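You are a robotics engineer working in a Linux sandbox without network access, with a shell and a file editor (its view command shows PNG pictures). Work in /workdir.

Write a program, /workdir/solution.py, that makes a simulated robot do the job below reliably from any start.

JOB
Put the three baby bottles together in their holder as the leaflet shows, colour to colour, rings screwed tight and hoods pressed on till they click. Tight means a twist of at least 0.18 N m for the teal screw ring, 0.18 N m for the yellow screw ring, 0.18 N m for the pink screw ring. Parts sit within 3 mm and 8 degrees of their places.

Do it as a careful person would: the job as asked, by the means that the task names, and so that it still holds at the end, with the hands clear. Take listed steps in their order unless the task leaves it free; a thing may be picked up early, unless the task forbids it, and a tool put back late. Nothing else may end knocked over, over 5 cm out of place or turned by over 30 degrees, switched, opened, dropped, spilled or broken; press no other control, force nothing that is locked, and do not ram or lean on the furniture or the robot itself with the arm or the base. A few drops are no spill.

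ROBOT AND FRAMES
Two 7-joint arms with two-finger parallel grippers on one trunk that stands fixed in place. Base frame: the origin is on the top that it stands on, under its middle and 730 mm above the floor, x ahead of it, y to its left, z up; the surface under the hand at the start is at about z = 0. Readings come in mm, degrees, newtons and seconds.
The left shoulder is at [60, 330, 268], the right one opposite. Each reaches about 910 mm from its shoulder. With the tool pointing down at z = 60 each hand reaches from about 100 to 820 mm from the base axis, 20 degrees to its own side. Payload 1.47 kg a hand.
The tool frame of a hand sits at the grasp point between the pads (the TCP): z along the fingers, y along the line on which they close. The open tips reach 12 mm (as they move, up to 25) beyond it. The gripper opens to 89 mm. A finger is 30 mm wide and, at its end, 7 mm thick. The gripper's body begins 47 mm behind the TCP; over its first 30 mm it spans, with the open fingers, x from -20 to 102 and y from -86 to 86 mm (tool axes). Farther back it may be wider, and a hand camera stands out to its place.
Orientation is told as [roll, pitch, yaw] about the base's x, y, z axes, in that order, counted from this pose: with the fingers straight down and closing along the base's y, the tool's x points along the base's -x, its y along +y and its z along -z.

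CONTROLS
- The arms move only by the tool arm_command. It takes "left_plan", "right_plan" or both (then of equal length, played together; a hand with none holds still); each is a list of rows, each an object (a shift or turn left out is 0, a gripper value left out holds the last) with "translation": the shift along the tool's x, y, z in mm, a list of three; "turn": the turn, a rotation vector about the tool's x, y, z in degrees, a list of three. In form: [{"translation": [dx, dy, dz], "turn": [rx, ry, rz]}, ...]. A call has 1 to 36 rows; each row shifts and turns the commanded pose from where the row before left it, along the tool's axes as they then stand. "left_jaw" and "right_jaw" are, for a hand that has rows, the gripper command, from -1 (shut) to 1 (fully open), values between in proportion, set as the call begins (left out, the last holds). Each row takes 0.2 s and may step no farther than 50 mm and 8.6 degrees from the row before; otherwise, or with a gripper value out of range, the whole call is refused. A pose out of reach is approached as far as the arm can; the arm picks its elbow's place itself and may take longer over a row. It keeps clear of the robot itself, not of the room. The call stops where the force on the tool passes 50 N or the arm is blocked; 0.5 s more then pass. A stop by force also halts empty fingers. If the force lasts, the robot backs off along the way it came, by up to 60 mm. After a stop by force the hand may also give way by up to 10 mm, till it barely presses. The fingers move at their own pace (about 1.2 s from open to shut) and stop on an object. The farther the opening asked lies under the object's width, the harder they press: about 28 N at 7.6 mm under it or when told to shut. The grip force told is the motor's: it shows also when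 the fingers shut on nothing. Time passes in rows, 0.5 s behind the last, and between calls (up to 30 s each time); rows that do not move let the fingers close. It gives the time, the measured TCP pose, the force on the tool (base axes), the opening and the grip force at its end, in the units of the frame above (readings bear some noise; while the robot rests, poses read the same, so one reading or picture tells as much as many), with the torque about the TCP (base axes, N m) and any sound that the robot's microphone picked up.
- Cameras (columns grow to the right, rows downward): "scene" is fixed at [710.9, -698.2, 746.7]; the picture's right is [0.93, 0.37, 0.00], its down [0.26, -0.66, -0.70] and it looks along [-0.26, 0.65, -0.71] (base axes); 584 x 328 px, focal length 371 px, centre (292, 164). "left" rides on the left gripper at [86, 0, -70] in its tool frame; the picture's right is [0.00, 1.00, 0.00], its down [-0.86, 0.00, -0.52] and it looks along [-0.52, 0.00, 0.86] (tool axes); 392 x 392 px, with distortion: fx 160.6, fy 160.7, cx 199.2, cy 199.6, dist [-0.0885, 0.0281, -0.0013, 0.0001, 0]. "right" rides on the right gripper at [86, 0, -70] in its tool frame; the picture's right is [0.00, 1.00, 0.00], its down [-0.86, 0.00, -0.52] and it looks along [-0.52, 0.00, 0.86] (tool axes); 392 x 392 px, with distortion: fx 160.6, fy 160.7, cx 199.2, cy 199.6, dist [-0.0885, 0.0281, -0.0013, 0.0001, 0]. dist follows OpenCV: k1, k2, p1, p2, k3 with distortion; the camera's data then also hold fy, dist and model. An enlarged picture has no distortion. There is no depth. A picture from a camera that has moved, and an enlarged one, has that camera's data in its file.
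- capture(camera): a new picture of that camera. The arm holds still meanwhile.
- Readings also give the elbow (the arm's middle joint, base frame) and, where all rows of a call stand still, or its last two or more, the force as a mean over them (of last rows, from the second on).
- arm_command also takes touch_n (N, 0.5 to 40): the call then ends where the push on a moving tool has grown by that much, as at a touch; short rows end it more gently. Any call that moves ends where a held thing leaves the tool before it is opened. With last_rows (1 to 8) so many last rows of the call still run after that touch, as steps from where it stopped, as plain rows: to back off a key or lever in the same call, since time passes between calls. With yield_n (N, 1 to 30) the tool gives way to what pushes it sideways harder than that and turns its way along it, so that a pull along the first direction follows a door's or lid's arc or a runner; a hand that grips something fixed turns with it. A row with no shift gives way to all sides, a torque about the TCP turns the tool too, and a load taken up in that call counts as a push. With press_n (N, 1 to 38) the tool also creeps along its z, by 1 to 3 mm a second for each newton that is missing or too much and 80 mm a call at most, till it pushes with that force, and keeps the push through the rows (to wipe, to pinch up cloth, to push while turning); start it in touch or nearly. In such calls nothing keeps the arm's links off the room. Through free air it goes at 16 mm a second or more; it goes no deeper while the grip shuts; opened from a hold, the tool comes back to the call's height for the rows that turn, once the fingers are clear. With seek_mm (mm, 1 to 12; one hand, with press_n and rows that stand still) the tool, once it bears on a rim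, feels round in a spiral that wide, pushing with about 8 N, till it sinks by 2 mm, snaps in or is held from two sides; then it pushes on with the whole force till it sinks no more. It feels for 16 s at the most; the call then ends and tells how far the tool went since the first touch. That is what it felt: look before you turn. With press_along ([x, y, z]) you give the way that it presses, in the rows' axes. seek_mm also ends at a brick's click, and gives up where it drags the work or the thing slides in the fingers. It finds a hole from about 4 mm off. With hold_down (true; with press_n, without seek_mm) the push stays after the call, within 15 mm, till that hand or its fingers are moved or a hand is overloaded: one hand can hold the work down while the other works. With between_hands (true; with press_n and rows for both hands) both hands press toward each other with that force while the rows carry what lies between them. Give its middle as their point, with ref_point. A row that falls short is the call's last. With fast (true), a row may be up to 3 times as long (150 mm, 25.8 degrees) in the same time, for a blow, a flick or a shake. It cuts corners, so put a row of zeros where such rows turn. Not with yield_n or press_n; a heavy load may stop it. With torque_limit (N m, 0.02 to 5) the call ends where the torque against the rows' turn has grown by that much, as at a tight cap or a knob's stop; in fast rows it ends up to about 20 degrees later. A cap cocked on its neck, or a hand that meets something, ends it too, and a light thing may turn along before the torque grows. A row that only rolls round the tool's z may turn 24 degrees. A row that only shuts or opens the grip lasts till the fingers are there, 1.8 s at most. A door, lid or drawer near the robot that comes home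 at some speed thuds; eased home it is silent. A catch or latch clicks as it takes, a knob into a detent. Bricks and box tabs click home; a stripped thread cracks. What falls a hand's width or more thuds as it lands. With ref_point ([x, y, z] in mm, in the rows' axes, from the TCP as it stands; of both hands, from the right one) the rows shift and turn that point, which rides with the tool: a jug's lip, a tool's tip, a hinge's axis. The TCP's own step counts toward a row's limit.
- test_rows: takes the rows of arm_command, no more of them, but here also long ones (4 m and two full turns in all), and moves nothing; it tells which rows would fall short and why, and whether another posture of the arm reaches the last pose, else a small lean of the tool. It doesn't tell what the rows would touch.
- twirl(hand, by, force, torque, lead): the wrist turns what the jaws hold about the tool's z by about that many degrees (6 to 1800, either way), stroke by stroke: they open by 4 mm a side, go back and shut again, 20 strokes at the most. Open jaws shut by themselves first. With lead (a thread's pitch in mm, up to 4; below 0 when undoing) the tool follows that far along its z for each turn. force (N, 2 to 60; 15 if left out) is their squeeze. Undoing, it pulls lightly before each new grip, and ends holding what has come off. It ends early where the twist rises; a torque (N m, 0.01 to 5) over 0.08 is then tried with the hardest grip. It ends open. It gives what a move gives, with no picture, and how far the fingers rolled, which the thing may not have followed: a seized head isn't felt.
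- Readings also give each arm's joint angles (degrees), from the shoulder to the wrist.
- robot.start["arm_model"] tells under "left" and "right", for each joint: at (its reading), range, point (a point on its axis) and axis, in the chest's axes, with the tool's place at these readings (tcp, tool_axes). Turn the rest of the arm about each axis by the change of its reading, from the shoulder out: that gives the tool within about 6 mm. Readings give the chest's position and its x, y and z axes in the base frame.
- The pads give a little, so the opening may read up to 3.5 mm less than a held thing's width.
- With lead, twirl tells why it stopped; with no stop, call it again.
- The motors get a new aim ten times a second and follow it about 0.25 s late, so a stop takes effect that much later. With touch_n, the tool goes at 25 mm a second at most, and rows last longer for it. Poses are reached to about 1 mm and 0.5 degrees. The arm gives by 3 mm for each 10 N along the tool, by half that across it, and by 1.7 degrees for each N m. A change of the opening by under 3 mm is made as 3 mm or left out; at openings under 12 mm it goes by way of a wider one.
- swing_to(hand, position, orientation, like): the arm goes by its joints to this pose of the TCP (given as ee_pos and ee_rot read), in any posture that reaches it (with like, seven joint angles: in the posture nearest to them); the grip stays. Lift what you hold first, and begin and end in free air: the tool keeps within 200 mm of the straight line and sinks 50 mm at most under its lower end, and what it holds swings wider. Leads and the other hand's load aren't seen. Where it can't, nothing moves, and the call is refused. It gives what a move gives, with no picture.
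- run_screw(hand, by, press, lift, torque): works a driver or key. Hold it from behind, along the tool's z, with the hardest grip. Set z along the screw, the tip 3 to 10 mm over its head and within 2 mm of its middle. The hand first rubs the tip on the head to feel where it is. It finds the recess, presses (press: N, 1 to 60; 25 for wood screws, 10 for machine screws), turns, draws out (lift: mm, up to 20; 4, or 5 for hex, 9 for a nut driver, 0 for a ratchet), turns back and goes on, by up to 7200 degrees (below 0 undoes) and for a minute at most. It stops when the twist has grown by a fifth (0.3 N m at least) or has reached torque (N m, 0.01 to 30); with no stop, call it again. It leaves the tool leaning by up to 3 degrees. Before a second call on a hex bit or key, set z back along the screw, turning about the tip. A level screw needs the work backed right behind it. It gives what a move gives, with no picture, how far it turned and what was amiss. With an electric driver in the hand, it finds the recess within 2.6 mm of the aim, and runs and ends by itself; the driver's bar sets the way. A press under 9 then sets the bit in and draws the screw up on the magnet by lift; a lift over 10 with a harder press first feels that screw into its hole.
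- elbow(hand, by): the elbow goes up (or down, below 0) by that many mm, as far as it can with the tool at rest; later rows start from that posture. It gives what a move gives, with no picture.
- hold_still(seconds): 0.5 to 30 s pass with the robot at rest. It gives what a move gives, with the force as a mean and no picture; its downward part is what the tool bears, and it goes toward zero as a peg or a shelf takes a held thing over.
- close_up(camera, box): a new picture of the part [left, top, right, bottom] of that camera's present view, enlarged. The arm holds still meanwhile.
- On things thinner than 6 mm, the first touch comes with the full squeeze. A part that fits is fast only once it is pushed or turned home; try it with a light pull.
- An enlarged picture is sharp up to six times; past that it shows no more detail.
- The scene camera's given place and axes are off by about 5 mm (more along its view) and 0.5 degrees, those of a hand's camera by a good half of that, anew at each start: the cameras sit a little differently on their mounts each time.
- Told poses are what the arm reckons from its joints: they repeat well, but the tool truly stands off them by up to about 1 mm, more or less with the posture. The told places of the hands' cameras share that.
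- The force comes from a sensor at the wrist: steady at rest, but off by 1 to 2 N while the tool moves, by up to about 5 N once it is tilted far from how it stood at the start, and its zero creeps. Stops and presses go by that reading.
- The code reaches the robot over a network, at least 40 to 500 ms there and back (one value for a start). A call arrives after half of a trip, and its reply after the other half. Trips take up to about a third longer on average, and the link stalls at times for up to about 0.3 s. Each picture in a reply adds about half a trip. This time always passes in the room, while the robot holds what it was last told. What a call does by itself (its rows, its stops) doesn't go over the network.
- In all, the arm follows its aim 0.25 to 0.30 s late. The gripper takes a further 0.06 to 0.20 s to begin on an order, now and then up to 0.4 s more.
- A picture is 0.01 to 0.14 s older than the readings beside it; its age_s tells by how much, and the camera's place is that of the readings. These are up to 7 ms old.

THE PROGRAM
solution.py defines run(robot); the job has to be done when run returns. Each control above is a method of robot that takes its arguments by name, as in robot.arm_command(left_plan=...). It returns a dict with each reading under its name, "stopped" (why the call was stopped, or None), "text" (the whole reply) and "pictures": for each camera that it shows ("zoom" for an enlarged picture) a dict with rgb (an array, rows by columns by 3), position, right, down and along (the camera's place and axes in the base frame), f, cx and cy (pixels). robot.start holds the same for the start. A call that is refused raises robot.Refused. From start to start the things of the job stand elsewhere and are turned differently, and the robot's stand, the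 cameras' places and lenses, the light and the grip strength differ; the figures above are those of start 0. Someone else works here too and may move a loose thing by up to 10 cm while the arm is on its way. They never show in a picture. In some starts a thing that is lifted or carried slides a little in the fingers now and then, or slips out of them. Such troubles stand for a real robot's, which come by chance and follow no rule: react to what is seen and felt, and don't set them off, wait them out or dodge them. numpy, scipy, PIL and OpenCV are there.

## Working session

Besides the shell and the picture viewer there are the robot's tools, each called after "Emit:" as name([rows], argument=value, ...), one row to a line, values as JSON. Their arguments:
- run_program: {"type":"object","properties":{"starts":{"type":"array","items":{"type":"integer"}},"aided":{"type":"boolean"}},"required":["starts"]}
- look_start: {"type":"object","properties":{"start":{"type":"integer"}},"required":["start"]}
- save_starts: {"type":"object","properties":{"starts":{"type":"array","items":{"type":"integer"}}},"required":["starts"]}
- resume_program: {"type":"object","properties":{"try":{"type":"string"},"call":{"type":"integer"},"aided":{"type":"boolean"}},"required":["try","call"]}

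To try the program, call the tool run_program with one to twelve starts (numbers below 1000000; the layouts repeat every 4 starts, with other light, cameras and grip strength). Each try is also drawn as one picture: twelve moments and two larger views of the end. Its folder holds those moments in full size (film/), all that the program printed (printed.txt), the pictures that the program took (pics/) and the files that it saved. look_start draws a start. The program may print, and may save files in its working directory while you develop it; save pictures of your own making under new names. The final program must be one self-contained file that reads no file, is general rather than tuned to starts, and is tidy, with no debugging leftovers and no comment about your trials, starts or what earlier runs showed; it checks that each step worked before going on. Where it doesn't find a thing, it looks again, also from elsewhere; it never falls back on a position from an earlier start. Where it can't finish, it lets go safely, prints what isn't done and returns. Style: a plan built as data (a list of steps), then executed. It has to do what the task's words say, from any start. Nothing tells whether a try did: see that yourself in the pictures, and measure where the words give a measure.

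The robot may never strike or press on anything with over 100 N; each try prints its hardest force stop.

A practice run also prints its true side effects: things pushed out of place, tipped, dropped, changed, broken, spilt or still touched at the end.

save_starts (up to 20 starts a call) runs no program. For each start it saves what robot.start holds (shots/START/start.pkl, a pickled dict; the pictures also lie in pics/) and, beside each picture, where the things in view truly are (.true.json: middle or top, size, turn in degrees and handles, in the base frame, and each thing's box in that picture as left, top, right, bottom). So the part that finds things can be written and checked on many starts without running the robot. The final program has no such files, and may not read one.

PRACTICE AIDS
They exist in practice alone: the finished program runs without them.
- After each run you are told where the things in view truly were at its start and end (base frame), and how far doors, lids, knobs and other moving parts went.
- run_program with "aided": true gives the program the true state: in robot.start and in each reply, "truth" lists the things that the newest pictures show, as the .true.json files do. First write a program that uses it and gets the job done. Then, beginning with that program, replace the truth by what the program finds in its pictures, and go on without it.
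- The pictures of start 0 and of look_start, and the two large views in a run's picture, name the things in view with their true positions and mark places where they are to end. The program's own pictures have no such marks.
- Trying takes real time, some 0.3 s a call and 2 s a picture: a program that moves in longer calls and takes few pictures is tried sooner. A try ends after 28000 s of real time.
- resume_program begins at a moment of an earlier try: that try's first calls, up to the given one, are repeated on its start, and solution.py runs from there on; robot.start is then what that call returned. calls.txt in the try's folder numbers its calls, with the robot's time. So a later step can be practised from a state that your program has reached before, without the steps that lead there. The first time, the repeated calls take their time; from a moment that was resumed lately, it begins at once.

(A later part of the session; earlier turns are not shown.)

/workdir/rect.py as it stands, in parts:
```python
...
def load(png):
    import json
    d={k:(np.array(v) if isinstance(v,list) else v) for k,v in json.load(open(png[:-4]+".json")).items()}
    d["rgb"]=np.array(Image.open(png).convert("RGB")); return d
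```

```bash
cd /workdir; cat src/b_arm.py
```

```text
# ---------------------------------------------------------------- the robot's body

# Rows of balls that fill the links of an arm that points straight up:
# link, first and last middle (ahead, inward, up from the shoulder), radius, count.
LINK_BALLS = [
    (0, (0, 0, -225), (0, 0, -60), 50, 5),
    (1, (0, -2, 0), (0, 45, 0), 49, 2),
    (2, (-19, 92, -19), (-19, 92, 122), 29, 6),
    (2, (19, 92, -19), (19, 92, 122), 29, 6),
    (2, (0, 72, 0), (0, 72, 104), 48, 4),
    (2, (0, 40, 104), (0, 0, 104), 47, 2),
    (2, (0, 0, 140), (0, 0, 200), 44, 3),
    (3, (5, 0, 230), (52, 0, 293), 47, 3),
    (4, (52, -35, 293), (52, -68, 293), 46, 2),
    (4, (25, -68, 320), (-25, -55, 365), 45, 3),
    (4, (-25, 0, 360), (-25, 0, 460), 45, 4),
    (5, (-25, 0, 490), (-25, -52, 555), 42, 3),
    (5, (-25, -56, 585), (-25, -52, 635), 41, 2),
    (6, (-25, -15, 635), (-25, 22, 635), 43, 2),
    (6, (-52, 14, 628), (-101, 0, 618), 44, 3),
    (6, (-70, 6, 655), (-70, 6, 655), 44, 1),
    (6, (-101, 0, 650), (-101, 0, 720), 43, 3),
]
MAST_BALLS = np.array([(-25, 0, 20, 55)] + [(-25, 0, z, 42) for z in range(70, 800, 45)], float)
FINGER_BALLS = 12


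def hand_balls(opening):
    """Balls (x, y, z, radius) that fill a hand, in its tool frame; the fingers come first."""
    half = opening / 2
    balls = [(x, side * (half + 6), z, 8) for side in (1, -1) for x in (-8, 8) for z in (15, 3, -9)]
    for side in (1, -1):
        balls += [(0, side * (half + 9), -24, 13), (0, side * (half + 24), -38, 13),
                  (0, side * (half + 39), -32 - 0.4 * opening, 11), (0, side * 54, -72, 12)]
    balls += [(0, side * y, z, r) for y, z, r in ((26, -70, 26), (26, -100, 30), (13, -130, 35))
              for side in (-1, 0, 1)]
    balls += [(-44, 0, -92, 21), (-44, 0, -109, 21), (92, 0, -82, 21), (70, 0, -100, 10), (50, 0, -113, 10)]
    return np.array(balls, float)


def gap_between(a, b):
    """Least gap between two sets of balls (..., count, 4); leading dimensions broadcast."""
    squares = (a[..., :3] ** 2).sum(-1)[..., None] + (b[..., :3] ** 2).sum(-1)[..., None, :]
    squares -= 2 * a[..., :3] @ np.swapaxes(b[..., :3], -1, -2)
    return (np.sqrt(np.maximum(squares, 0)) - a[..., 3, None] - b[..., None, :, 3]).min((-1, -2))


class Arm:
    """Kinematics and bulk of one arm; every method takes many postures at once."""

    def __init__(self, start, hand):
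        model = start["arm_model"][hand]
        origin, chest = np.array(start["chest position"]), np.array(start["chest axes"]).T
        self.mirror = -1 if hand == "left" else 1
        self.limits = np.array(model["range"]) + [6, -6]
        self.points = np.array(model["point"]) @ chest.T + origin
        self.axes = unit(np.array(model["axis"]) @ chest.T)
        turns, shifts = (each[0] for each in self.frames(-np.array([model["at"]])))
        self.points = np.einsum("kij,kj->ki", turns[:7], self.points) + shifts[:7]
        self.axes = np.einsum("kij,kj->ki", turns[:7], self.axes)
        self.tcp = turns[7] @ (chest @ model["tcp"] + origin) + shifts[7]
        self.tool = turns[7] @ chest @ np.array(model["tool_axes"]).T
        self.shoulder = self.points[1]
        rows = [(link, *(self.shoulder + chest @ (middle * [1, self.mirror, 1])), radius)
                for link, first, last, radius, count in LINK_BALLS for middle in np.linspace(first, last, count)]
        self.link_of, self.link_balls = np.array(rows)[:, 0].astype(int), np.array(rows)[:, 1:]

    def frames(self, postures):
        turns, shifts = [np.tile(np.eye(3), (len(postures), 1, 1))], [np.zeros((len(postures), 3))]
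        for point, axis, angles in zip(self.points, self.axes, postures.T):
            turn = spin(axis, angles)
            shifts.append(shifts[-1] + np.einsum("nij,nj->ni", turns[-1], point - turn @ point))
            turns.append(turns[-1] @ turn)
        return np.stack(turns, 1), np.stack(shifts, 1)

    def pose(self, posture):
        turns, shifts = self.frames(posture[None])
        return turns[0, 7] @ self.tcp + shifts[0, 7], turns[0, 7] @ self.tool

    def solve(self, position, axes, postures, keep_first=False, rounds=25):
        """Moves the postures the least way to the poses; also tells which of them got there."""
        postures = np.array(postures, float)
        for _ in range(rounds):
            turns, shifts = self.frames(postures)
            tcp = turns[:, 7] @ self.tcp + shifts[:, 7]
            twist = Rotation.from_matrix(axes @ np.swapaxes(turns[:, 7] @ self.tool, 1, 2)).as_rotvec()
            error = np.concatenate([(position - tcp) / 300, twist], 1)
            joint_axes = np.einsum("nkij,kj->nki", turns[:, :7], self.axes)
            joint_points = np.einsum("nkij,kj->nki", turns[:, :7], self.points) + shifts[:, :7]
            effect = np.concatenate([np.cross(joint_axes, tcp[:, None] - joint_points) / 300, joint_axes], 2)
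            effect[:, 0] *= not keep_first
            step = effect @ np.linalg.solve(np.swapaxes(effect, 1, 2) @ effect + 1e-3 * np.eye(6), error[..., None])
            step = step[..., 0] / np.maximum(1, np.abs(step).max(1) / 0.4)
            postures = np.clip(postures + np.degrees(step), *self.limits.T)
        return postures, np.linalg.norm(error, axis=1) < 0.002

    def reach(self, positions, axes):
        """Elbow-up postures for the poses, with the first joint set in steps; and the pose of each."""
        firsts = np.arange(-100.0, 121.0, 10.0)
        index = np.repeat(np.arange(len(positions)), len(firsts))
        positions, axes, firsts = positions[index], axes[index], np.resize(firsts, len(index))
        bearing = azimuth(positions - 200 * axes[:, :, 2] - self.shoulder)
        seeds = np.tile([0.0, 15.0, 0.0, 100.0, 0.0, 70.0, 0.0], (len(index), 1))
        seeds[:, 0], seeds[:, 2] = firsts, self.mirror * bearing - firsts
        seeds[:, 6] = -self.mirror * wrap(azimuth(axes[:, :, 1]) + 90 - bearing)
        near = np.abs(seeds[:, 2]) < 75
        if not near.any():
            return seeds[near], index[near]
        postures, reached = self.solve(positions[near], axes[near], seeds[near], keep_first=True)
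        reached &= (np.abs(postures[:, 2]) < 80) & (postures[:, 3] > 35) & (postures[:, 5] > 12)
        return postures[reached], index[near][reached]

    def balls(self, postures, hand):
        """Balls of the links and of the hand (given in the tool frame), in these postures."""
        turns, shifts = self.frames(postures)
        links = np.einsum("nkij,kj->nki", turns[:, self.link_of], self.link_balls[:, :3]) + shifts[:, self.link_of]
        held = np.einsum("nij,kj->nki", turns[:, 7], hand[:, :3] @ self.tool.T + self.tcp) + shifts[:, 7:]
        return tuple(np.concatenate([middles, np.broadcast_to(radii[:, None], (*middles.shape[:2], 1))], 2)
                     for middles, radii in ((links, self.link_balls[:, 3]), (held, hand[:, 3])))


class Bench:
    """What is known to stand on the table."""

    def __init__(self):
        self.parts = []
        self.stands = []
        self.leaflet = None

    def find(self, kind, colour):
        """The part of this kind that belongs to the bottle of this colour, if there is one yet."""
        return next((part for part in self.parts if (part.kind, part.colour) == (kind, colour)), None)

    def columns(self, ignore=()):
        """Upright cylinders (x, y, radius, top) that cover the things."""
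        rows = [(x, y, 11.0, 55.0) for x, y in self.stands]
        for part in self.parts:
            if part not in ignore:
                kind, rise = KINDS[part.kind], abs(part.axis[2])
                middle, spread = part.foot + part.axis * kind.height / 2, np.sqrt(max(0.0, 1 - rise ** 2))
                rows.append((*middle[:2], kind.radius + spread * kind.height / 2,
                             middle[2] + rise * kind.height / 2 + spread * kind.radius))
        return np.array(rows or [(0.0, 0.0, 0.0, 0.0)])

    def top_near(self, a, b, within, ignore=()):
        """Height of the tallest thing that stands near the line from a to b."""
        columns = self.columns(ignore)
        along, offsets = (b - a)[:2], columns[:, :2] - a[:2]
        share = np.clip(offsets @ along / max(along @ along, 1.0), 0, 1)
        near = np.linalg.norm(offsets - share[:, None] * along, axis=1) < within + columns[:, 2]
        return columns[near, 3].max(initial=BOARD_TOP)

    def gap_to_things(self, balls, ignore=()):
        columns = self.columns(ignore)
        beside = np.hypot(balls[..., 0, None] - columns[:, 0], balls[..., 1, None] - columns[:, 1]) - columns[:, 2]
        above = balls[..., 2, None] - columns[:, 3]
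        return (np.hypot(np.maximum(beside, 0), np.maximum(above, 0)) - balls[..., 3, None]).min((-1, -2))

    def gap_to_leaflet(self, balls):
        if self.leaflet is None:
            return np.full(len(balls), np.inf)
        middle, axes = leaflet_frame(*self.leaflet)
        beyond = np.abs((balls[..., :3] - middle) @ axes) - [LEAFLET_WIDTH / 2, LEAFLET_LENGTH / 2, 2.0]
        return (np.linalg.norm(np.maximum(beyond, 0), axis=-1) - balls[..., 3]).min(-1)
```

```bash
cd /workdir; cat src/c_motion.py
```

```text
# ---------------------------------------------------------------- moving

# A way to do something with a hand: the poses that it passes and its posture at each.
Way = namedtuple("Way", "hand poses postures merit")
# A part in the jaws, with its foot and axis in the tool frame.
Hold = namedtuple("Hold", "part foot axis")

ENOUGH_ROOM = 22.0


class Hands:
    """Commands the arms, and keeps them clear of the things, the leaflet and each other."""

    def __init__(self, robot, bench):
        self.robot, self.bench, self.reading = robot, bench, robot.start
        self.arms = {hand: Arm(robot.start, hand) for hand in HANDS}
        self.aim = {hand: self.pose(hand) for hand in HANDS}
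        self.holds = dict.fromkeys(HANDS)
        self.sounds = []

    def pose(self, hand):
        return np.array(self.reading[f"{hand}_ee_pos"], float), axes_of(self.reading[f"{hand}_ee_rot"])

    def posture(self, hand):
        return np.array(self.reading[f"{hand}_joint angles"], float)

    def opening(self, hand):
        return self.reading[f"{hand}_grip_width"]

    def force(self, hand):
        return np.array(self.reading[f"{hand}_wrist_force"], float)

    def moment(self, hand):
        return np.array(self.reading[f"{hand}_moment"], float)

    @staticmethod
    def other(hand):
        return HANDS[1 - HANDS.index(hand)]

    # Commands.

    def take_reading(self, reply):
        self.reading = reply
        if reply.get("heard"):
            self.sounds.append(str(reply["heard"]))
        return reply["stopped"]

    def move(self, hand, poses, opening=None, touch=None, step=45.0, turn=8.0, rest=0):
        """Straight through the poses; None in place of a pose waits for a row. Tells whether it touched."""
        rows, (position, axes) = [], self.aim[hand]
        for pose in list(poses) + [None] * rest:
            target, target_axes = pose or (position, axes)
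            twist = Rotation.from_matrix(axes.T @ target_axes).as_rotvec(degrees=True)
            most = turn if np.hypot(*twist[:2]) < 0.02 else 8.0
            count = int(max(1, np.ceil(np.linalg.norm(target - position) / step),
                            np.ceil(np.linalg.norm(twist) / most - 1e-6)))
            shift, twist = (target - position) / count, twist / count
            for _ in range(count):
                row = {"translation": (axes.T @ shift).tolist(), "turn": twist.tolist()}
                position, axes = position + shift, axes @ Rotation.from_rotvec(twist, degrees=True).as_matrix()
                rows.append((row, (position, axes)))
        options = {} if touch is None else {"touch_n": touch}
        if opening is not None:
            options[f"{hand}_jaw"] = float(np.clip(opening / 44.5 - 1, -1, 1))
        for first in range(0, len(rows), 36):
            batch = rows[first:first + 36]
            stopped = self.take_reading(self.robot.arm_command(**{f"{hand}_plan": [row for row, _ in batch]}, **options))
            if stopped or "out of reach" in self.reading["text"]:
                self.aim[hand] = self.pose(hand)
                if stopped and "as much as was asked" in stopped:
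                    return True
                raise Trouble(f"the {hand} hand stopped: {stopped or 'out of reach'}")
            self.aim[hand] = batch[-1][1]
        return False

    def grip(self, hand, opening):
        self.move(hand, [None], opening)

    def shifted(self, hand, shift):
        position, axes = self.aim[hand]
        return position + shift, axes

    def settle(self, hand, pose, within, tries=3):
        """Corrects the level position of a free hand until it reads within that distance of the pose."""
        for _ in range(tries):
            error = (pose[0] - self.pose(hand)[0]) * [1, 1, 0]
            if np.linalg.norm(error) < within:
                break
            self.move(hand, [self.shifted(hand, error if np.linalg.norm(error) > 1.2 else 0.7 * error)])

    def rise(self, hand, height, opening=None):
        """Straight up, unless the hand is that high already."""
        if height > self.aim[hand][0][2] + 1:
            self.move(hand, [self.shifted(hand, UP * (height - self.aim[hand][0][2]))], opening)

    def swing(self, hand, posture, pose=None):
        position, axes = pose or self.arms[hand].pose(posture)
        try:
            stopped = self.take_reading(self.robot.swing_to(
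                hand=hand, position=position.tolist(), orientation=rpy_of(axes).tolist(), like=posture.tolist()))
        except self.robot.Refused as refusal:
            raise Trouble(f"the {hand} arm found no way: {refusal}") from None
        self.aim[hand] = self.pose(hand) if stopped else (position, axes)
        if stopped:
            raise Trouble(f"the {hand} hand stopped: {stopped}")

    # Room.

    def bulk(self, hand, opening=None, hold=None):
        """Balls of a hand and of what it holds, in its tool frame."""
        hold = hold or self.holds[hand]
        balls = hand_balls(self.opening(hand) if opening is None else opening)
        if hold is None:
            return balls
        kind = KINDS[hold.part.kind]
        around = np.cross(hold.axis, unit(np.cross(hold.axis, [0.3, 1.0, 0.0])))
        rim = spin(hold.axis, np.arange(0, 360, 60)) @ around * (kind.radius - 9)
        middles = [hold.foot + hold.axis * h + rim for h in np.linspace(8, kind.height - 8, int(kind.height // 20) + 1)]
        return np.vstack([balls, np.pad(np.vstack(middles), ((0, 0), (0, 1)), constant_values=10.0)])

    def body(self, hand, postures=None, bulk=None):
        postures = self.posture(hand)[None] if postures is None else postures
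        return np.concatenate(self.arms[hand].balls(postures, self.bulk(hand) if bulk is None else bulk), 1)

    def room(self, hand, postures, bulk, ignore=(), others=None, spare=0.0):
        """For each posture, by how much its tightest gap passes the margin for such a gap."""
        arm = self.arms[hand]
        links, held = arm.balls(postures, bulk)
        moving = np.concatenate([links[:, arm.link_of > 0], held], 1)
        outer = np.concatenate([links[:, arm.link_of > 4], held], 1)
        solid = np.concatenate([links[:, arm.link_of > 2], held[:, FINGER_BALLS:len(hand_balls(0))]], 1)
        ignore = [*ignore, *(hold.part for hold in self.holds.values() if hold)]
        others = self.body(self.other(hand))[0] if others is None else others
        return np.min([
            self.bench.gap_to_things(outer, ignore) - 3 - spare,
            self.bench.gap_to_leaflet(moving) - 10,
            (solid[..., 2] - solid[..., 3]).min(1) - BOARD_TOP - 6,
            (held[..., 2] - held[..., 3]).min(1) - (BOARD_TOP + spare if spare else -ENOUGH_ROOM),
            gap_between(moving, MAST_BALLS) - 10,
            gap_between(moving, others) - 15,
            gap_between(outer, links[:, arm.link_of < 3]) - 20,
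        ], 0)

    def base_of(self, hand):
        arm = self.arms[hand]
        return arm.link_balls[arm.link_of == 0]

    def ways(self, hand, choices, bulk, ignore=(), origin=None, bonus=None):
        """Ranks the choices, each a list of poses to pass in straight moves, with all their postures.

        Of the other arm only the base counts here, because the rest of it can be moved away.
        """
        arm = self.arms[hand]
        positions = np.array([[pose[0] for pose in poses] for poses in choices])
        axes = np.array([[pose[1] for pose in poses] for poses in choices])
        postures, index = arm.reach(positions[:, 0], axes[:, 0])
        chain, room = [], np.full(len(index), np.inf)
        for k in range(positions.shape[1]):
            if k and len(index):
                postures, reached = arm.solve(positions[index, k], axes[index, k], postures, rounds=10)
                room[~reached | (postures[:, 3] < 30)] = -np.inf
            if len(index):
                room = np.minimum(room, self.room(hand, postures, bulk, ignore, self.base_of(self.other(hand))))
            chain = [each[room > 0] for each in chain + [postures]]
            postures, index, room = chain[-1], index[room > 0], room[room > 0]
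        chain = np.stack(chain, 1)
        origin = self.posture(hand) if origin is None else origin
        merit = (np.minimum(room, ENOUGH_ROOM) + 0.05 * np.minimum(room, 60)
                 - 0.03 * np.abs(chain[:, 0] - origin).max(1) - 0.04 * np.abs(chain[:, :, 2]).max(1)
                 - 0.3 * np.maximum(np.abs(chain[:, :, 6]).max(1) - 130, 0)
                 - 0.3 * np.maximum(50 - chain[:, :, 3].min(1), 0))
        if bonus is not None:
            merit += np.asarray(bonus)[index]
        return [Way(hand, choices[index[i]], chain[i], merit[i]) for i in np.argsort(-merit)]

    # Routes.

    @staticmethod
    def between(a, b):
        return np.linspace(a, b, int(np.abs(b - a).max() / 2.5) + 2)

    def route(self, hand, goal, others=None):
        """Postures to swing through, the last being the goal; None if there is no free route."""
        arm, start, bulk = self.arms[hand], self.posture(hand), self.bulk(hand)
        ends = self.room(hand, np.array([start, goal]), bulk, others=others, spare=10.0)
        least = min(4.0, ends.min() - 3.0)

        def free(a, b):
            return self.room(hand, self.between(a, b), bulk, others=others, spare=10.0).min() > least

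        def raised(posture, height):
            position, axes = arm.pose(posture)
            if position[2] > height - 10:
                return posture
            higher, reached = arm.solve(np.r_[position[:2], height], axes, posture[None], keep_first=True)
            return higher[0] if reached[0] else posture

        if free(start, goal):
            return [goal]
        for height in (170, 220, 280, 350, 430):
            first, last = raised(start, height), raised(goal, height)
            for stops in ([first], [last], [first, last]):
                path = [start] + [stop for stop in stops if stop is not start and stop is not goal] + [goal]
                if len(path) > 2 and all(free(a, b) for a, b in zip(path, path[1:])):
                    return path[1:]
        random = np.random.default_rng(0)
        for height in (280, 430):
            first, last = raised(start, height), raised(goal, height)
            scatter = random.normal(size=(300, 7)) * [35, 25, 35, 25, 15, 20, 50]
            detours = np.clip((first + last) / 2 + scatter, *arm.limits.T)
            detours = detours[self.room(hand, detours, bulk, others=others, spare=10.0) > 10]
            lengths = np.linalg.norm(detours - first, axis=1) + np.linalg.norm(detours - last, axis=1)
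            for detour in detours[np.argsort(lengths)[:50]]:
                path = [start, detour, goal]
                if not free(start, detour):
                    path.insert(1, first)
                if not free(detour, goal):
                    path.insert(-1, last)
                if all(free(a, b) for a, b in zip(path, path[1:])):
                    return path[1:]
        return None

    def follow(self, hand, route, pose=None):
        for posture in route[:-1]:
            self.swing(hand, posture)
        self.swing(hand, route[-1], pose)

    def stand_aside(self, hand, swept):
        """Takes an arm away from the balls that the other arm is about to sweep, if it is near them."""
        if gap_between(self.body(hand)[0, len(self.base_of(hand)):], swept) > 45:
            return
        rests = np.array([(first, lean, bearing - first, bend, 0, 180 - bend - lean, self.posture(hand)[6])
                          for first in range(-120, 100, 15) for bearing in range(-100, 31, 20)
                          for lean, bend in ((0, 100), (-20, 110)) if abs(bearing - first) < 130], float)
        rests[:, 6] = np.clip(rests[:, 6], -100, 100)
        bodies = self.body(hand, rests)[:, len(self.base_of(hand)):]
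        away = np.array([gap_between(body, swept) for body in bodies])
        room = self.room(hand, rests, self.bulk(hand), spare=10.0)
        merit = (np.minimum(away, 45) + 0.2 * np.minimum(away, 200) + np.minimum(room, ENOUGH_ROOM)
                 - 0.1 * np.abs(rests - self.posture(hand)).max(1) - 0.06 * np.abs(rests[:, 2]))
        for i in np.argsort(-merit)[:12]:
            route = self.route(hand, rests[i]) if room[i] > 0 and away[i] > 15 else None
            if route:
                return self.follow(hand, route)
        raise Trouble(f"the {hand} arm has no place to stand aside")

    def begin(self, ways, bulk=None):
        """Goes to the first pose of the best of the ways that can be got to; gives that way."""
        for way in ways[:8]:
            hand, other = way.hand, self.other(way.hand)
            route = self.route(hand, way.postures[0], self.base_of(other))
            if route is None:
                continue
            path = [self.posture(hand), *route, *way.postures[1:]]
            passed = np.vstack([self.between(a, b)[::-4] for a, b in zip(path, path[1:])])
            self.stand_aside(other, self.body(hand, passed, bulk).reshape(-1, 4))
            self.follow(hand, route, way.poses[0])
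            return way
        raise Trouble("no free way was found")
```

```bash
cd /workdir; cat lib.py; cat solution.py | tail -120; cat show.py montage.py; cat rect.py
```

```text
import numpy as np, time, pickle
from PIL import Image
from scipy.spatial.transform import Rotation as Rot
R0 = np.diag([-1.0, 1.0, -1.0])
def ori(rpy): return Rot.from_euler("xyz", rpy, degrees=True).as_matrix() @ R0
def rpy(R): return Rot.from_matrix(R @ R0).as_euler("xyz", degrees=True)
def down(yaw): return ori([0,0,yaw])
SH={"left":np.array([60,330.]),"right":np.array([60,-330.])}
def head(R): return np.degrees(np.arctan2(R[1,0],R[0,0]))
def wrap(a): return (a+180)%360-180
def az(h,p): d=np.array(p[:2])-SH[h]; return np.degrees(np.arctan2(d[1],d[0]))
def upright(heading): return down(heading-180)
def proj(pic,P):
    d=np.array(P,float)-pic["position"]; z=d@pic["along"]
    x,y=d@pic["right"]/z,d@pic["down"]/z
    if "dist" in pic:
        k1,k2,p1,p2,k3=pic["dist"]; r2=x*x+y*y; g=1+k1*r2+k2*r2*r2
        x,y=x*g+2*p1*x*y+p2*(r2+2*x*x), y*g+p1*(r2+2*y*y)+2*p2*x*y
    return np.array([pic["cx"]+pic["f"]*x,pic["cy"]+pic.get("fy",pic["f"])*y])
Z={"translation":[0,0,0]}
class Bot:
    def __init__(s, robot):
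        s.r = robot; s.last = robot.start
        s.aim={h:s.pose(h) for h in SH}
    def pose(s, h):
        return np.array(s.last[h+"_ee_pos"], float), ori(s.last[h+"_ee_rot"])
    def sync(s,h): s.aim[h]=s.pose(h)
    def cmd(s, h, rows, jaw=None, **kw):
        if jaw is not None: kw[h+"_jaw"]=float(np.clip(jaw/44.5-1,-1,1))
        s.last = r = s.r.arm_command(**{h+"_plan": rows}, **kw)
        p,R=s.aim[h]
        for w in rows:
            p=p+R@np.array(w.get("translation",[0,0,0])); R=R@Rot.from_rotvec(w.get("turn",[0,0,0]),degrees=True).as_matrix()
        s.aim[h]=(p,R)
        if r["stopped"] or "press_n" in kw or "yield_n" in kw or "out of reach" in r["text"]: s.sync(h)
        return r
    def path(s,h,poses,jaw=None,what="",**kw):
        p,R=s.aim[h]; rows=[]
        for q,Q in poses:
            rows.append({"translation":(R.T@(q-p)).tolist(),"turn":Rot.from_matrix(R.T@Q).as_rotvec(degrees=True).tolist()}); p,R=q,Q
        for i in range(0,len(rows),36):
            r=s.cmd(h,rows[i:i+36],jaw,**kw)
            if r["stopped"]: break
        s.say(h,f"{what} {np.round(p,1)}"); return r
    def go(s, h, p, R=None, jaw=None, step=45, turn=8, still=0, **kw):
        p0, Ra = s.aim[h]; p=np.array(p,float)
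        if R is None: R = Ra
        rv = Rot.from_matrix(Ra.T @ R).as_rotvec()
        n = int(max(1, np.ceil(np.linalg.norm(p-p0)/step), np.ceil(np.degrees(np.linalg.norm(rv))/turn)))
        return s.path(h,[(p0+(p-p0)*i/n,Ra@Rot.from_rotvec(rv*i/n).as_matrix()) for i in range(1,n+1)]+[(p,R)]*still,jaw,"go",**kw)
    def fly(s,h,p,heading,jaw=None,step=45,**kw):
        p0,Ra=s.aim[h]; p=np.array(p,float)
        j7=s.last[h+"_joint angles"][6]*(1 if h=="left" else -1)
        h0=head(Ra); a0=az(h,p0); h0=a0+j7+wrap(h0-a0-j7)
        a1=a0+wrap(az(h,p)-a0); h1=a1+wrap(heading-a1)
        n=int(max(1,np.ceil(np.linalg.norm(p-p0)/step),np.ceil(abs(h1-h0)/7.5)))
        return s.path(h,[(p0+(p-p0)*i/n,upright(h0+(h1-h0)*i/n)) for i in range(1,n+1)],jaw,f"fly {heading:.0f}",**kw)
    def say(s, h, what=""):
        r=s.last
        extra={k:v for k,v in r.items() if not k.startswith(("left_","right_","chest","left joints allow","right joints allow","stopped in")) and k not in("text","pictures","time_s","stopped","truth","arm_model")}
        print(f"[{r['time_s']:.1f}] {h[0]} {what}: p {r[h+'_ee_pos']} r {r[h+'_ee_rot']} F {r[h+'_wrist_force']} M {r[h+'_moment']} w {r[h+'_grip_width']} g {r[h+'_grasp_force']}", r['stopped'] or "", extra or "")
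    def jaw(s, h, w):
        r = s.cmd(h, [Z], jaw=w)
        s.say(h, f"jaw {w}")
        return r
    def cap(s, cam):
        r=s.r.capture(camera=cam); s.truth=r.get("truth"); return r["pictures"][cam]
    def zoom(s, cam, box):
        return s.r.close_up(camera=cam, box=[float(b) for b in box])["pictures"]["zoom"]
    def look(b,cam,P,half,name):
        pic=b.cap(cam); u=proj(pic,P); d=(np.array(P)-pic["position"])@pic["along"]; s=max(33 if cam!="scene" else 28,half*pic["f"]/d)
        box=[u[0]-s,u[1]-s,u[0]+s,u[1]+s]
        H,W=pic["rgb"].shape[:2]
        z=b.zoom(cam,np.clip(box,0,[W,H,W,H])); Image.fromarray(z["rgb"]).save(name+".png"); pickle.dump((z,{k:v for k,v in b.last.items() if k!="pictures"}),open(name+".pkl","wb")); return z
    def tell(s,*names,cam="scene"):
        s.cap(cam)
        for t in s.truth:
            if any(n in t["name"] for n in names): print("   truth",{k:v for k,v in t.items() if k not in("box","size")})
def settle(b,h,p,R,n=3,tol=0.5,**kw):
    for i in range(n):
        b.go(h,p,R,**kw)
        e=b.pose(h)[0]-b.aim[h][0]
        if np.linalg.norm(e)<tol: break
        b.aim[h]=(b.aim[h][0]+e*(1 if np.linalg.norm(e)>1.5 else .7),b.aim[h][1])
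        p0,Ra=s.aim[h]; p=np.array(p,float)
        j7=s.last[h+"_joint angles"][6]*(1 if h=="left" else -1)
        h0=head(Ra); a0=az(h,p0); h0=a0+j7+wrap(h0-a0-j7)
        a1=a0+wrap(az(h,p)-a0); h1=a1+wrap(heading-a1)
        n=int(max(1,np.ceil(np.linalg.norm(p-p0)/step),np.ceil(abs(h1-h0)/7.5)))
        return s.path(h,[(p0+(p-p0)*i/n,upright(h0+(h1-h0)*i/n)) for i in range(1,n+1)],jaw,f"fly {heading:.0f}",**kw)
    def say(s, h, what=""):
        r=s.last
        extra={k:v for k,v in r.items() if not k.startswith(("left_","right_","chest","left joints allow","right joints allow","stopped in")) and k not in("text","pictures","time_s","stopped","truth","arm_model")}
        print(f"[{r['time_s']:.1f}] {h[0]} {what}: p {r[h+'_ee_pos']} r {r[h+'_ee_rot']} F {r[h+'_wrist_force']} M {r[h+'_moment']} w {r[h+'_grip_width']} g {r[h+'_grasp_force']}", r['stopped'] or "", extra or "")
    def jaw(s, h, w):
        r = s.cmd(h, [Z], jaw=w)
        s.say(h, f"jaw {w}")
        return r
    def cap(s, cam):
        r=s.r.capture(camera=cam); s.truth=r.get("truth"); return r["pictures"][cam]
    def zoom(s, cam, box):
        return s.r.close_up(camera=cam, box=[float(b) for b in box])["pictures"]["zoom"]
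    def look(b,cam,P,half,name):
        pic=b.cap(cam); u=proj(pic,P); d=(np.array(P)-pic["position"])@pic["along"]; s=max(33 if cam!="scene" else 28,half*pic["f"]/d)
        box=[u[0]-s,u[1]-s,u[0]+s,u[1]+s]
        H,W=pic["rgb"].shape[:2]
        z=b.zoom(cam,np.clip(box,0,[W,H,W,H])); Image.fromarray(z["rgb"]).save(name+".png"); pickle.dump((z,{k:v for k,v in b.last.items() if k!="pictures"}),open(name+".pkl","wb")); return z
    def tell(s,*names,cam="scene"):
        s.cap(cam)
        for t in s.truth:
            if any(n in t["name"] for n in names): print("   truth",{k:v for k,v in t.items() if k not in("box","size")})
def settle(b,h,p,R,n=3,tol=0.5,**kw):
    for i in range(n):
        b.go(h,p,R,**kw)
        e=b.pose(h)[0]-b.aim[h][0]
        if np.linalg.norm(e)<tol: break
        b.aim[h]=(b.aim[h][0]+e*(1 if np.linalg.norm(e)>1.5 else .7),b.aim[h][1])
import numpy as np
from scipy.spatial.transform import Rotation as Rot
def unit(v): v=np.asarray(v,float); return v/np.linalg.norm(v,axis=-1,keepdims=True)
def skew(a): return np.array([[0,-a[2],a[1]],[a[2],0,-a[0]],[-a[1],a[0],0.]])
# link, from, to, radius, count ; straight-up posture, from the shoulder: ahead, inward, up
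LINKS=[(0,(0,0,-225),(0,0,-60),50,5),
(1,(0,-2,0),(0,45,0),49,2),
(2,(-19,92,-19),(-19,92,122),29,6),(2,(19,92,-19),(19,92,122),29,6),(2,(0,72,0),(0,72,104),48,4),(2,(0,40,104),(0,0,104),47,2),(2,(0,0,140),(0,0,200),44,3),
(3,(5,0,230),(52,0,293),47,3),
(4,(52,-35,293),(52,-68,293),46,2),(4,(25,-68,320),(-25,-55,365),45,3),(4,(-25,0,360),(-25,0,460),45,4),
(5,(-25,0,490),(-25,-52,555),42,3),(5,(-25,-56,585),(-25,-52,635),41,2),
(6,(-25,-15,635),(-25,22,635),43,2),(6,(-52,14,628),(-101,0,618),44,3),(6,(-70,6,655),(-70,6,655),44,1),(6,(-101,0,650),(-101,0,720),43,3)]
def hand_balls(w):
    B=[]
    f=w/2
    for s in (1,-1):
        for x in (-8,8):
            for z in (15,3,-9): B.append((x,s*(f+6),z,8))
        B+= [(0,s*(f+9),-24,13),(0,s*(f+24),-38,13),(0,s*(f+39),-53-(w-52)*.4,11),(0,s*54,-72,12)]
    for z,r in ((-70,26),(-100,30),(-130,35)):
        for y in (-26,0,26): B.append((0,y*(1 if z>-120 else .5),z,r))
    B+=[(-44,0,-92,21),(-44,0,-109,21),(92,0,-82,21),(70,0,-100,10),(50,0,-113,10)]
    return np.array(B,float)
class Arm:
    def __init__(s,start,h):
        m=start["arm_model"][h]; c=np.array(start["chest position"]); A=np.array(start["chest axes"]).T
        s.at=np.array(m["at"]); s.range=np.array(m["range"]); s.P=np.array(m["point"])@A.T+c; s.A=unit(np.array(m["axis"])@A.T)
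        s.tcp=A@m["tcp"]+c; s.R=A@np.array(m["tool_axes"]).T
        s.K=[skew(a) for a in s.A]
        R,t=s.frames(np.zeros(7)); R,t=R[0],t[0]
        s.P=np.einsum("kij,kj->ki",R[:7],s.P)+t[:7]; s.A=np.einsum("kij,kj->ki",R[:7],s.A); s.tcp=R[7]@s.tcp+t[7]; s.R=R[7]@s.R; s.at=np.zeros(7); s.K=[skew(a) for a in s.A]
        side=np.array([1,-1 if h=="left" else 1,1]); B=[]
        for l,a,b,r,n in LINKS:
            for p in np.linspace(a,b,n): B.append((l,s.P[1]+A@(p*side),r))
        s.link=np.array([b[0] for b in B]); s.C=np.array([b[1] for b in B]); s.rad=np.array([b[2] for b in B],float)
    def frames(s,q):
        q=np.atleast_2d(q); n=len(q); R=np.tile(np.eye(3),(n,1,1)); t=np.zeros((n,3)); Rs=[R]; ts=[t]
        for i in range(7):
            a=np.radians(q[:,i]-s.at[i])[:,None,None]; K=s.K[i]
            Q=np.eye(3)+np.sin(a)*K+(1-np.cos(a))*(K@K)
            t=t+(R@(s.P[i]-Q@s.P[i])[...,None])[...,0]; R=R@Q; Rs.append(R); ts.append(t)
        return np.stack(Rs,1),np.stack(ts,1)
    def fk(s,q):
        R,t=s.frames(q); return R[:,7]@s.tcp+t[:,7], R[:,7]@s.R
    def ik(s,p,Rt,q,it=40,free=np.ones(7)):
        q=np.array(np.atleast_2d(q),float)
        for _ in range(it):
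            R,t=s.frames(q); x=R[:,7]@s.tcp+t[:,7]; X=R[:,7]@s.R
            ax=np.einsum("nkij,kj->nki",R[:,:7],s.A); pt=np.einsum("nkij,kj->nki",R[:,:7],s.P)+t[:,:7]
            J=np.concatenate([np.cross(ax,x[:,None]-pt)/300,ax],2)*free[:,None]
            e=np.concatenate([(p-x)/300,Rot.from_matrix(Rt@X.transpose(0,2,1)).as_rotvec()],1)
            d=(J@np.linalg.solve(J.transpose(0,2,1)@J+1e-3*np.eye(6),e[...,None]))[...,0]
            d/=np.maximum(1,np.abs(d).max(1,keepdims=True)/.4)
            q=np.clip(q+np.degrees(d),s.range[:,0]+2,s.range[:,1]-2)
        return q,np.linalg.norm(e,axis=1)*300
    def balls(s,q,w=52):
        R,t=s.frames(q)
        C=np.einsum("nkij,kj->nki",R[:,s.link],s.C)+t[:,s.link]
        H=hand_balls(w); x=R[:,7]@s.tcp+t[:,7]; X=R[:,7]@s.R
        return np.concatenate([C,np.einsum("nij,kj->nki",X,H[:,:3])+x[:,None]],1),np.r_[s.rad,H[:,3]]
def gap(C1,r1,C2,r2):
    return (np.linalg.norm(C1[...,:,None,:]-C2[...,None,:,:],axis=-1)-r1[:,None]-r2).min((-1,-2))

def tilted(heading,lean):
    a=np.radians(heading); U=np.array([[np.cos(a),np.sin(a),0],[np.sin(a),-np.cos(a),0],[0,0,-1.]])
    return U@Rot.from_euler("y",lean,degrees=True).as_matrix()
def slab(C,r,leaf):
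    x,y,yaw=leaf; a=np.radians(yaw); l=np.radians(28.5)
    u=np.array([np.cos(a),np.sin(a),0]); v=np.array([-u[1],u[0],0]); up=-u*np.sin(l)+[0,0,np.cos(l)]; n=np.cross(v,up)
    D=(C-[x,y,2]-up*152.5)@np.stack([v,up,n],1)
    return (np.linalg.norm(np.maximum(np.abs(D)-[208,153,2],0),axis=-1)-r)
def postures(a,h,p,R,j1=np.arange(-90,121,7.5)):
    S=a.P[1]; m=-1 if h=="left" else 1
    w=p-200*R[:,2]; az=m*np.degrees(np.arctan2(w[1]-S[1],w[0]-S[0])); rel=(np.degrees(np.arctan2(R[1,1],R[0,1]))+90-m*az+180)%360-180
    q0=np.zeros((len(j1),7)); q0[:,0]=j1; q0[:,1]=15; q0[:,2]=np.clip(az-j1,-100,100); q0[:,3]=100; q0[:,5]=70; q0[:,6]=-m*rel
    q,e=a.ik(p,R,q0,40,np.array([0,1,1,1,1,1,1.]))
    return q[e<.5]
def run(robot):
    b = Bot(robot); h="left"
    settle(b,h,[433,16.3,195],upright(0))
    b.go(h,[433,16.3,175],step=3,touch_n=3); b.tell("yellow")
    a=np.radians(az(h,b.aim[h][0])); inward=-np.array([np.cos(a),np.sin(a),0])
    R=b.aim[h][1]; d=R.T@(np.array([0,0,-1.])+.12*inward)
    for P in (15,22,30,38):
        r=b.cmd(h,[Z]*8,press_n=P,hold_down=True,press_along=d.tolist()); b.say(h,f"press {P}"); b.tell("yellow bottle hood","holder"); print([l for l in r["text"].split("\n") if not l.startswith(("left_","right_","chest"))])
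    b.look("scene",[431,17,120],60,"pressed")
    b.go(h,b.aim[h][0]+[0,0,50]); b.tell("yellow","holder"); b.look("scene",[431,17,120],60,"after")
import sys,re
out=""
for l in open(sys.argv[1]):
    l=l.rstrip()
    m=re.match(r"\s+truth \{'name': '(.*?)', 'centre': (\[.*?\]), 'yaw': (.*?), 'tilt': (.*?), 'foot_top_z': (\[.*?\])",l)
    if m: out+=f" | {m[1].split()[-1]} {m[2].replace('.0','')} y{m[3][:-2]} t{m[4]}"
    else: out+="\n"+l.replace("; the commanded pose is now the measured one","").replace("; the commanded pose now lies on the row's line, as far along as the tool got","")[:260]
print(out)
import sys
from PIL import Image
def montage(files, out, cols=2, scale=1.0):
    ims=[Image.open(f).convert('RGB') for f in files]
    w=max(i.width for i in ims); h=max(i.height for i in ims)
    rows=(len(ims)+cols-1)//cols
    W=Image.new('RGB',(w*cols,h*rows))
    for k,i in enumerate(ims): W.paste(i,((k%cols)*w,(k//cols)*h))
    if scale!=1: W=W.resize((int(W.width*scale),int(W.height*scale)),Image.LANCZOS)
    W.save(out)
if __name__=="__main__":
    montage(sys.argv[4:], sys.argv[1], int(sys.argv[2]), float(sys.argv[3]))
import pickle, numpy as np, cv2, sys
from PIL import Image
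def rect(pic, c, zr, half=45, s=8, grid=5):
    c=np.array(c,float); d=c[:2]-pic["position"][:2]; d/=np.linalg.norm(d); e=np.array([d[1],-d[0],0])
    us=np.arange(-half,half,1/s); zs=np.arange(zr[1],zr[0],-1/s)
    U,Z=np.meshgrid(us,zs); P=c+U[...,None]*e+Z[...,None]*np.array([0,0,1.])
    D=P-pic["position"]; z=D@pic["along"]
    mx=(pic["cx"]+pic["f"]*(D@pic["right"])/z-0.5).astype(np.float32); my=(pic["cy"]+pic["f"]*(D@pic["down"])/z-0.5).astype(np.float32)
    im=cv2.remap(pic["rgb"],mx,my,cv2.INTER_CUBIC)
    im=(255*(im/255.)**0.7).astype(np.uint8)
    o=im.copy()
    for u in range(-half,half,grid): cv2.line(o,(int((u+half)*s),0),(int((u+half)*s),o.shape[0]),(255,0,0) if u%10==0 else (0,0,255),1)
    for v in range(zr[0],zr[1],grid):
        y=int((zr[1]-v)*s); cv2.line(o,(0,y),(o.shape[1],y),(255,0,0) if v%10==0 else (0,0,255),1)
    im=cv2.addWeighted(im,.7,o,.3,0)
    for v in range(zr[0],zr[1],grid): cv2.putText(im,str(v),(0,int((zr[1]-v)*s)),0,.45,(255,255,0),1)
    for u in range(-half,half,10): cv2.putText(im,str(u),(int((u+half)*s),12),0,.45,(255,255,0),1)
    return im
if __name__=="__main__":
    ims=[]
    for n,h in [("bottle","right"),("vent","right"),("ring","left"),("hood","left")]:
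        pic,st=pickle.load(open(f"runs/005_start1/{n}_side.pkl","rb"))
        ims.append(rect(pic,st[h+"_ee_pos"],(-85,35),40,7))
    Image.fromarray(np.hstack(ims)).save("pics/m.png")
def top(pic, c, z, hx=60, hy=60, s=4, grid=10):
    xs=np.arange(-hx,hx,1/s); ys=np.arange(-hy,hy,1/s)
    Y,X=np.meshgrid(ys,xs); P=np.stack([c[0]+X,c[1]+Y,np.full_like(X,z)],-1)
    D=P-pic["position"]; z=D@pic["along"]; x=(D@pic["right"])/z; y=(D@pic["down"])/z
    if "dist" in pic:
        k1,k2,p1,p2,k3=pic["dist"]; r2=x*x+y*y; g=1+k1*r2+k2*r2*r2
        x,y=x*g+2*p1*x*y+p2*(r2+2*x*x), y*g+p1*(r2+2*y*y)+2*p2*x*y
    mx=(pic["cx"]+pic["f"]*x-0.5).astype(np.float32); my=(pic["cy"]+pic["f"]*y-0.5).astype(np.float32)
    im=cv2.remap(pic["rgb"],mx,my,cv2.INTER_CUBIC); o=im.copy()
    if grid:
        for u in range(-hy,hy,grid): cv2.line(o,(int((u+hy)*s),0),(int((u+hy)*s),o.shape[0]),(255,0,0),1); cv2.putText(o,str(u),(int((u+hy)*s),12),0,.35,(255,255,0),1)
        for u in range(-hx,hx,grid): cv2.line(o,(0,int((u+hx)*s)),(o.shape[1],int((u+hx)*s)),(255,0,0),1); cv2.putText(o,str(u),(0,int((u+hx)*s)),0,.35,(255,255,0),1)
    return cv2.addWeighted(im,.5,o,.5,0)
def load(png):
    import json
    d={k:(np.array(v) if isinstance(v,list) else v) for k,v in json.load(open(png[:-4]+".json")).items()}
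    d["rgb"]=np.array(Image.open(png).convert("RGB")); return d
```

View /workdir/start0/pics/000_scene.png

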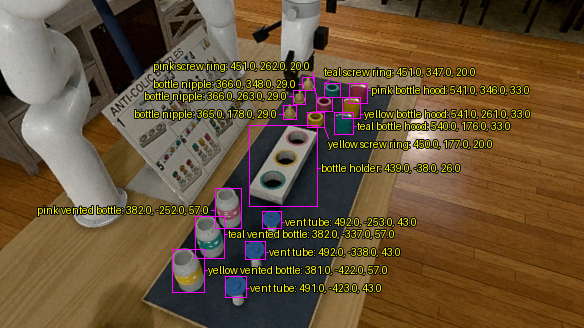

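```bash
cd /workdir; ls shots/1 shots/1/pics; cat shots/1/pics/000_scene.true.json | head -c 2500; echo; cat shots/1/pics/000_scene.json; python3 -c "
import pickle
s=pickle.load(open('shots/1/start.pkl','rb'))
print(s.keys()); print(s['text'][:1500]); print({k:{kk:(vv.shape if hasattr(vv,'shape') and vv.ndim>1 else vv) for kk,vv in v.items()} for k,v in s['pictures'].items()})
"
```

```text
shots/1:
pics
start.pkl

shots/1/pics:
000_left.json
000_left.png
000_left.true.json
000_right.json
000_right.png
000_right.true.json
000_scene.json
000_scene.png
000_scene.true.json
{"time_s": 0.0, "things": [{"name": "bottle holder", "centre": [431.0, 17.0, 26.0], "size": [260.0, 88.0, 34.0], "yaw": 91.0, "tilt": 0, "foot_top_z": [9.0, 43.0], "box": [227, 130, 307, 188]}, {"name": "teal vented bottle", "centre": [379.0, -283.0, 57.0], "size": [52.0, 52.0, 96.0], "yaw": 91.0, "tilt": 0, "foot_top_z": [9.0, 105.0], "box": [202, 91, 220, 120]}, {"name": "vent tube", "centre": [489.0, -197.0, 43.0], "size": [41.0, 41.0, 67.0], "yaw": 91.0, "tilt": 0, "foot_top_z": [9.0, 76.0], "box": [199, 125, 211, 136]}, {"name": "bottle nipple", "centre": [354.0, 232.0, 29.0], "size": [41.0, 41.0, 39.0], "yaw": 91.0, "tilt": 0, "foot_top_z": [9.0, 48.0], "box": [329, 169, 342, 183]}, {"name": "yellow vented bottle", "centre": [380.0, -368.0, 57.0], "size": [52.0, 52.0, 96.0], "yaw": 91.0, "tilt": 0, "foot_top_z": [9.0, 105.0], "box": [185, 82, 203, 110]}, {"name": "vent tube", "centre": [489.0, -282.0, 43.0], "size": [41.0, 41.0, 67.0], "yaw": 91.0, "tilt": 0, "foot_top_z": [9.0, 76.0], "box": [181, 114, 193, 126]}, {"name": "bottle nipple", "centre": [353.0, 317.0, 29.0], "size": [41.0, 41.0, 39.0], "yaw": 91.0, "tilt": 0, "foot_top_z": [9.0, 48.0], "box": [351, 181, 365, 196]}, {"name": "pink vented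 bottle", "centre": [379.0, -198.0, 57.0], "size": [52.0, 52.0, 96.0], "yaw": 91.0, "tilt": 0, "foot_top_z": [9.0, 105.0], "box": [220, 100, 237, 130]}, {"name": "vent tube", "centre": [490.0, -367.0, 43.0], "size": [41.0, 41.0, 67.0], "yaw": 91.0, "tilt": 0, "foot_top_z": [9.0, 76.0], "box": [164, 105, 176, 116]}, {"name": "bottle nipple", "centre": [352.0, 402.0, 29.0], "size": [41.0, 41.0, 39.0], "yaw": 91.0, "tilt": 0, "foot_top_z": [9.0, 48.0], "box": [376, 195, 390, 210]}, {"name": "teal screw ring", "centre": [437.0, 402.0, 20.0], "size": [53.0, 53.0, 21.0], "yaw": 1.0, "tilt": 0, "foot_top_z": [9.0, 30.0], "box": [358, 212, 377, 230]}, {"name": "teal bottle hood", "centre": [529.0, 233.0, 33.0], "size": [54.0, 54.0, 48.0], "yaw": 1.0, "tilt": 0, "foot_top_z": [9.0, 57.0], "box": [292, 198, 311, 221]}, {"name": "yellow screw ring", "centre": [439.0, 232.0, 20.0], "size": [53.0, 53.0, 21.0], "yaw": 1.0, "tilt": 0, "foot_top_z": [9.0, 30.0], "box": [311, 184, 328, 202]}, {"name": "yellow bottle hood", "centre": [528.0, 318.0, 33.0], "size": [54.0, 54.0, 48.0], "yaw": 1.0, "tilt": 0, "foot_top_z": [9.0, 57.0], "box": [316, 212, 335, 236]}, {"name": "pink screw ring", "centre": [438.0, 317.0, 20.0], "size": [53.0, 53.0, 21.0], "yaw": 1.0, "tilt": 0, "f
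{"position": [1152.6, 710.4, 1068.3], "right": [-0.6159, 0.7878, 0.0], "down": [0.5759, 0.4503, -0.6823], "along": [-0.5375, -0.4203, -0.7311], "f": 450.6, "cx": 292.0, "cy": 164.0, "age_s": 0.079}dict_keys(['stopped', 'text', 'time_s', 'left_ee_pos', 'left_ee_rot', 'left_wrist_force', 'left_moment', 'left_grip_width', 'left_grasp_force', 'left_joint angles', 'left_elbow', 'right_ee_pos', 'right_ee_rot', 'right_wrist_force', 'right_moment', 'right_grip_width', 'right_grasp_force', 'right_joint angles', 'right_elbow', 'chest position', 'chest axes', 'pictures', 'arm_model'])
time_s: 0.0
left_ee_pos: [407.7, 522.1, 286.7]
left_ee_rot: [0.0, 0.0, 0.0]
left_wrist_force: [0.0, 0.0, 0.0]
left_moment: [0.0, 0.0, 0.0]
left_grip_width: 88.9
left_grasp_force: 0.0
left_joint angles: [-55.7, -17.2, 23.6, 123.3, 7.1, 72.7, 144.8]
left_elbow: [54.1, 283.8, 562.1]
right_ee_pos: [461.9, 28.5, 347.4]
right_ee_rot: [0.0, 0.0, 0.0]
right_wrist_force: [0.0, 0.0, 0.0]
right_moment: [0.0, 0.0, 0.0]
right_grip_width: 88.9
right_grasp_force: 0.1
right_joint angles: [36.5, 12.7, 6.2, 81.7, -1.4, 85.7, -137.4]
right_elbow: [149.1, -257.0, 542.1]
chest position: [0.1, 0.0, 267.8]
chest axes: [[1.0, 0.0, 0.0], [0.0, 1.0, 0.0], [0.0, 0.0, 1.0]]
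{'scene': {'position': array([1152.6,  710.4, 1068.3]), 'right': array([-0.6159,  0.7878,  0.    ]), 'down': array([ 0.5759,  0.4503, -0.6823]), 'along': array([-0.5375, -0.4203, -0.7311]), 'f': 450.6, 'cx': 292.0, 'cy': 164.0, 'age_s': 0.079, 'rgb': (328, 584, 3)}, 'right': {'position': array([376.3,  28. , 416.7]), 'right': array([ 6.e-04,  1.e+00, -3.e-04]), 'down': array([ 8.56e-01, -3.00e-04,  5.17e-01]), 'along': array([ 5.17e-01, -6.00e-04, -8.56e-01]), 'f': 160.6, 'cx': 199.2, 'cy': 199.6, 'fy': 160.7, 'dist': array([-0.0885,  0.0281, -0.0013,  0.0001,  0.    ]), 'model': 'radial', 'age_s': 0.084, 'rgb': (392, 392, 3)}, 'left': {'position': array([322.5, 522. , 356.2]), 'right': array([ 1.1e-03,  1.0e+00, -6.0e-04]), 'down': array([ 8.563e-01, -6.000e-04,  5.166e-01]), 'along': array([ 0.5166, -0.001 , -0.8562]), 'f': 160.6, 'cx': 199.2, 'cy': 199.6, 'fy': 160.7, 'dist': array([-0.0885,  0.0281, -0.0013,  0.0001,  0.    ]), 'model': 'radial', 'age_s': 0.094, 'rgb': (392, 392, 3)}}
```

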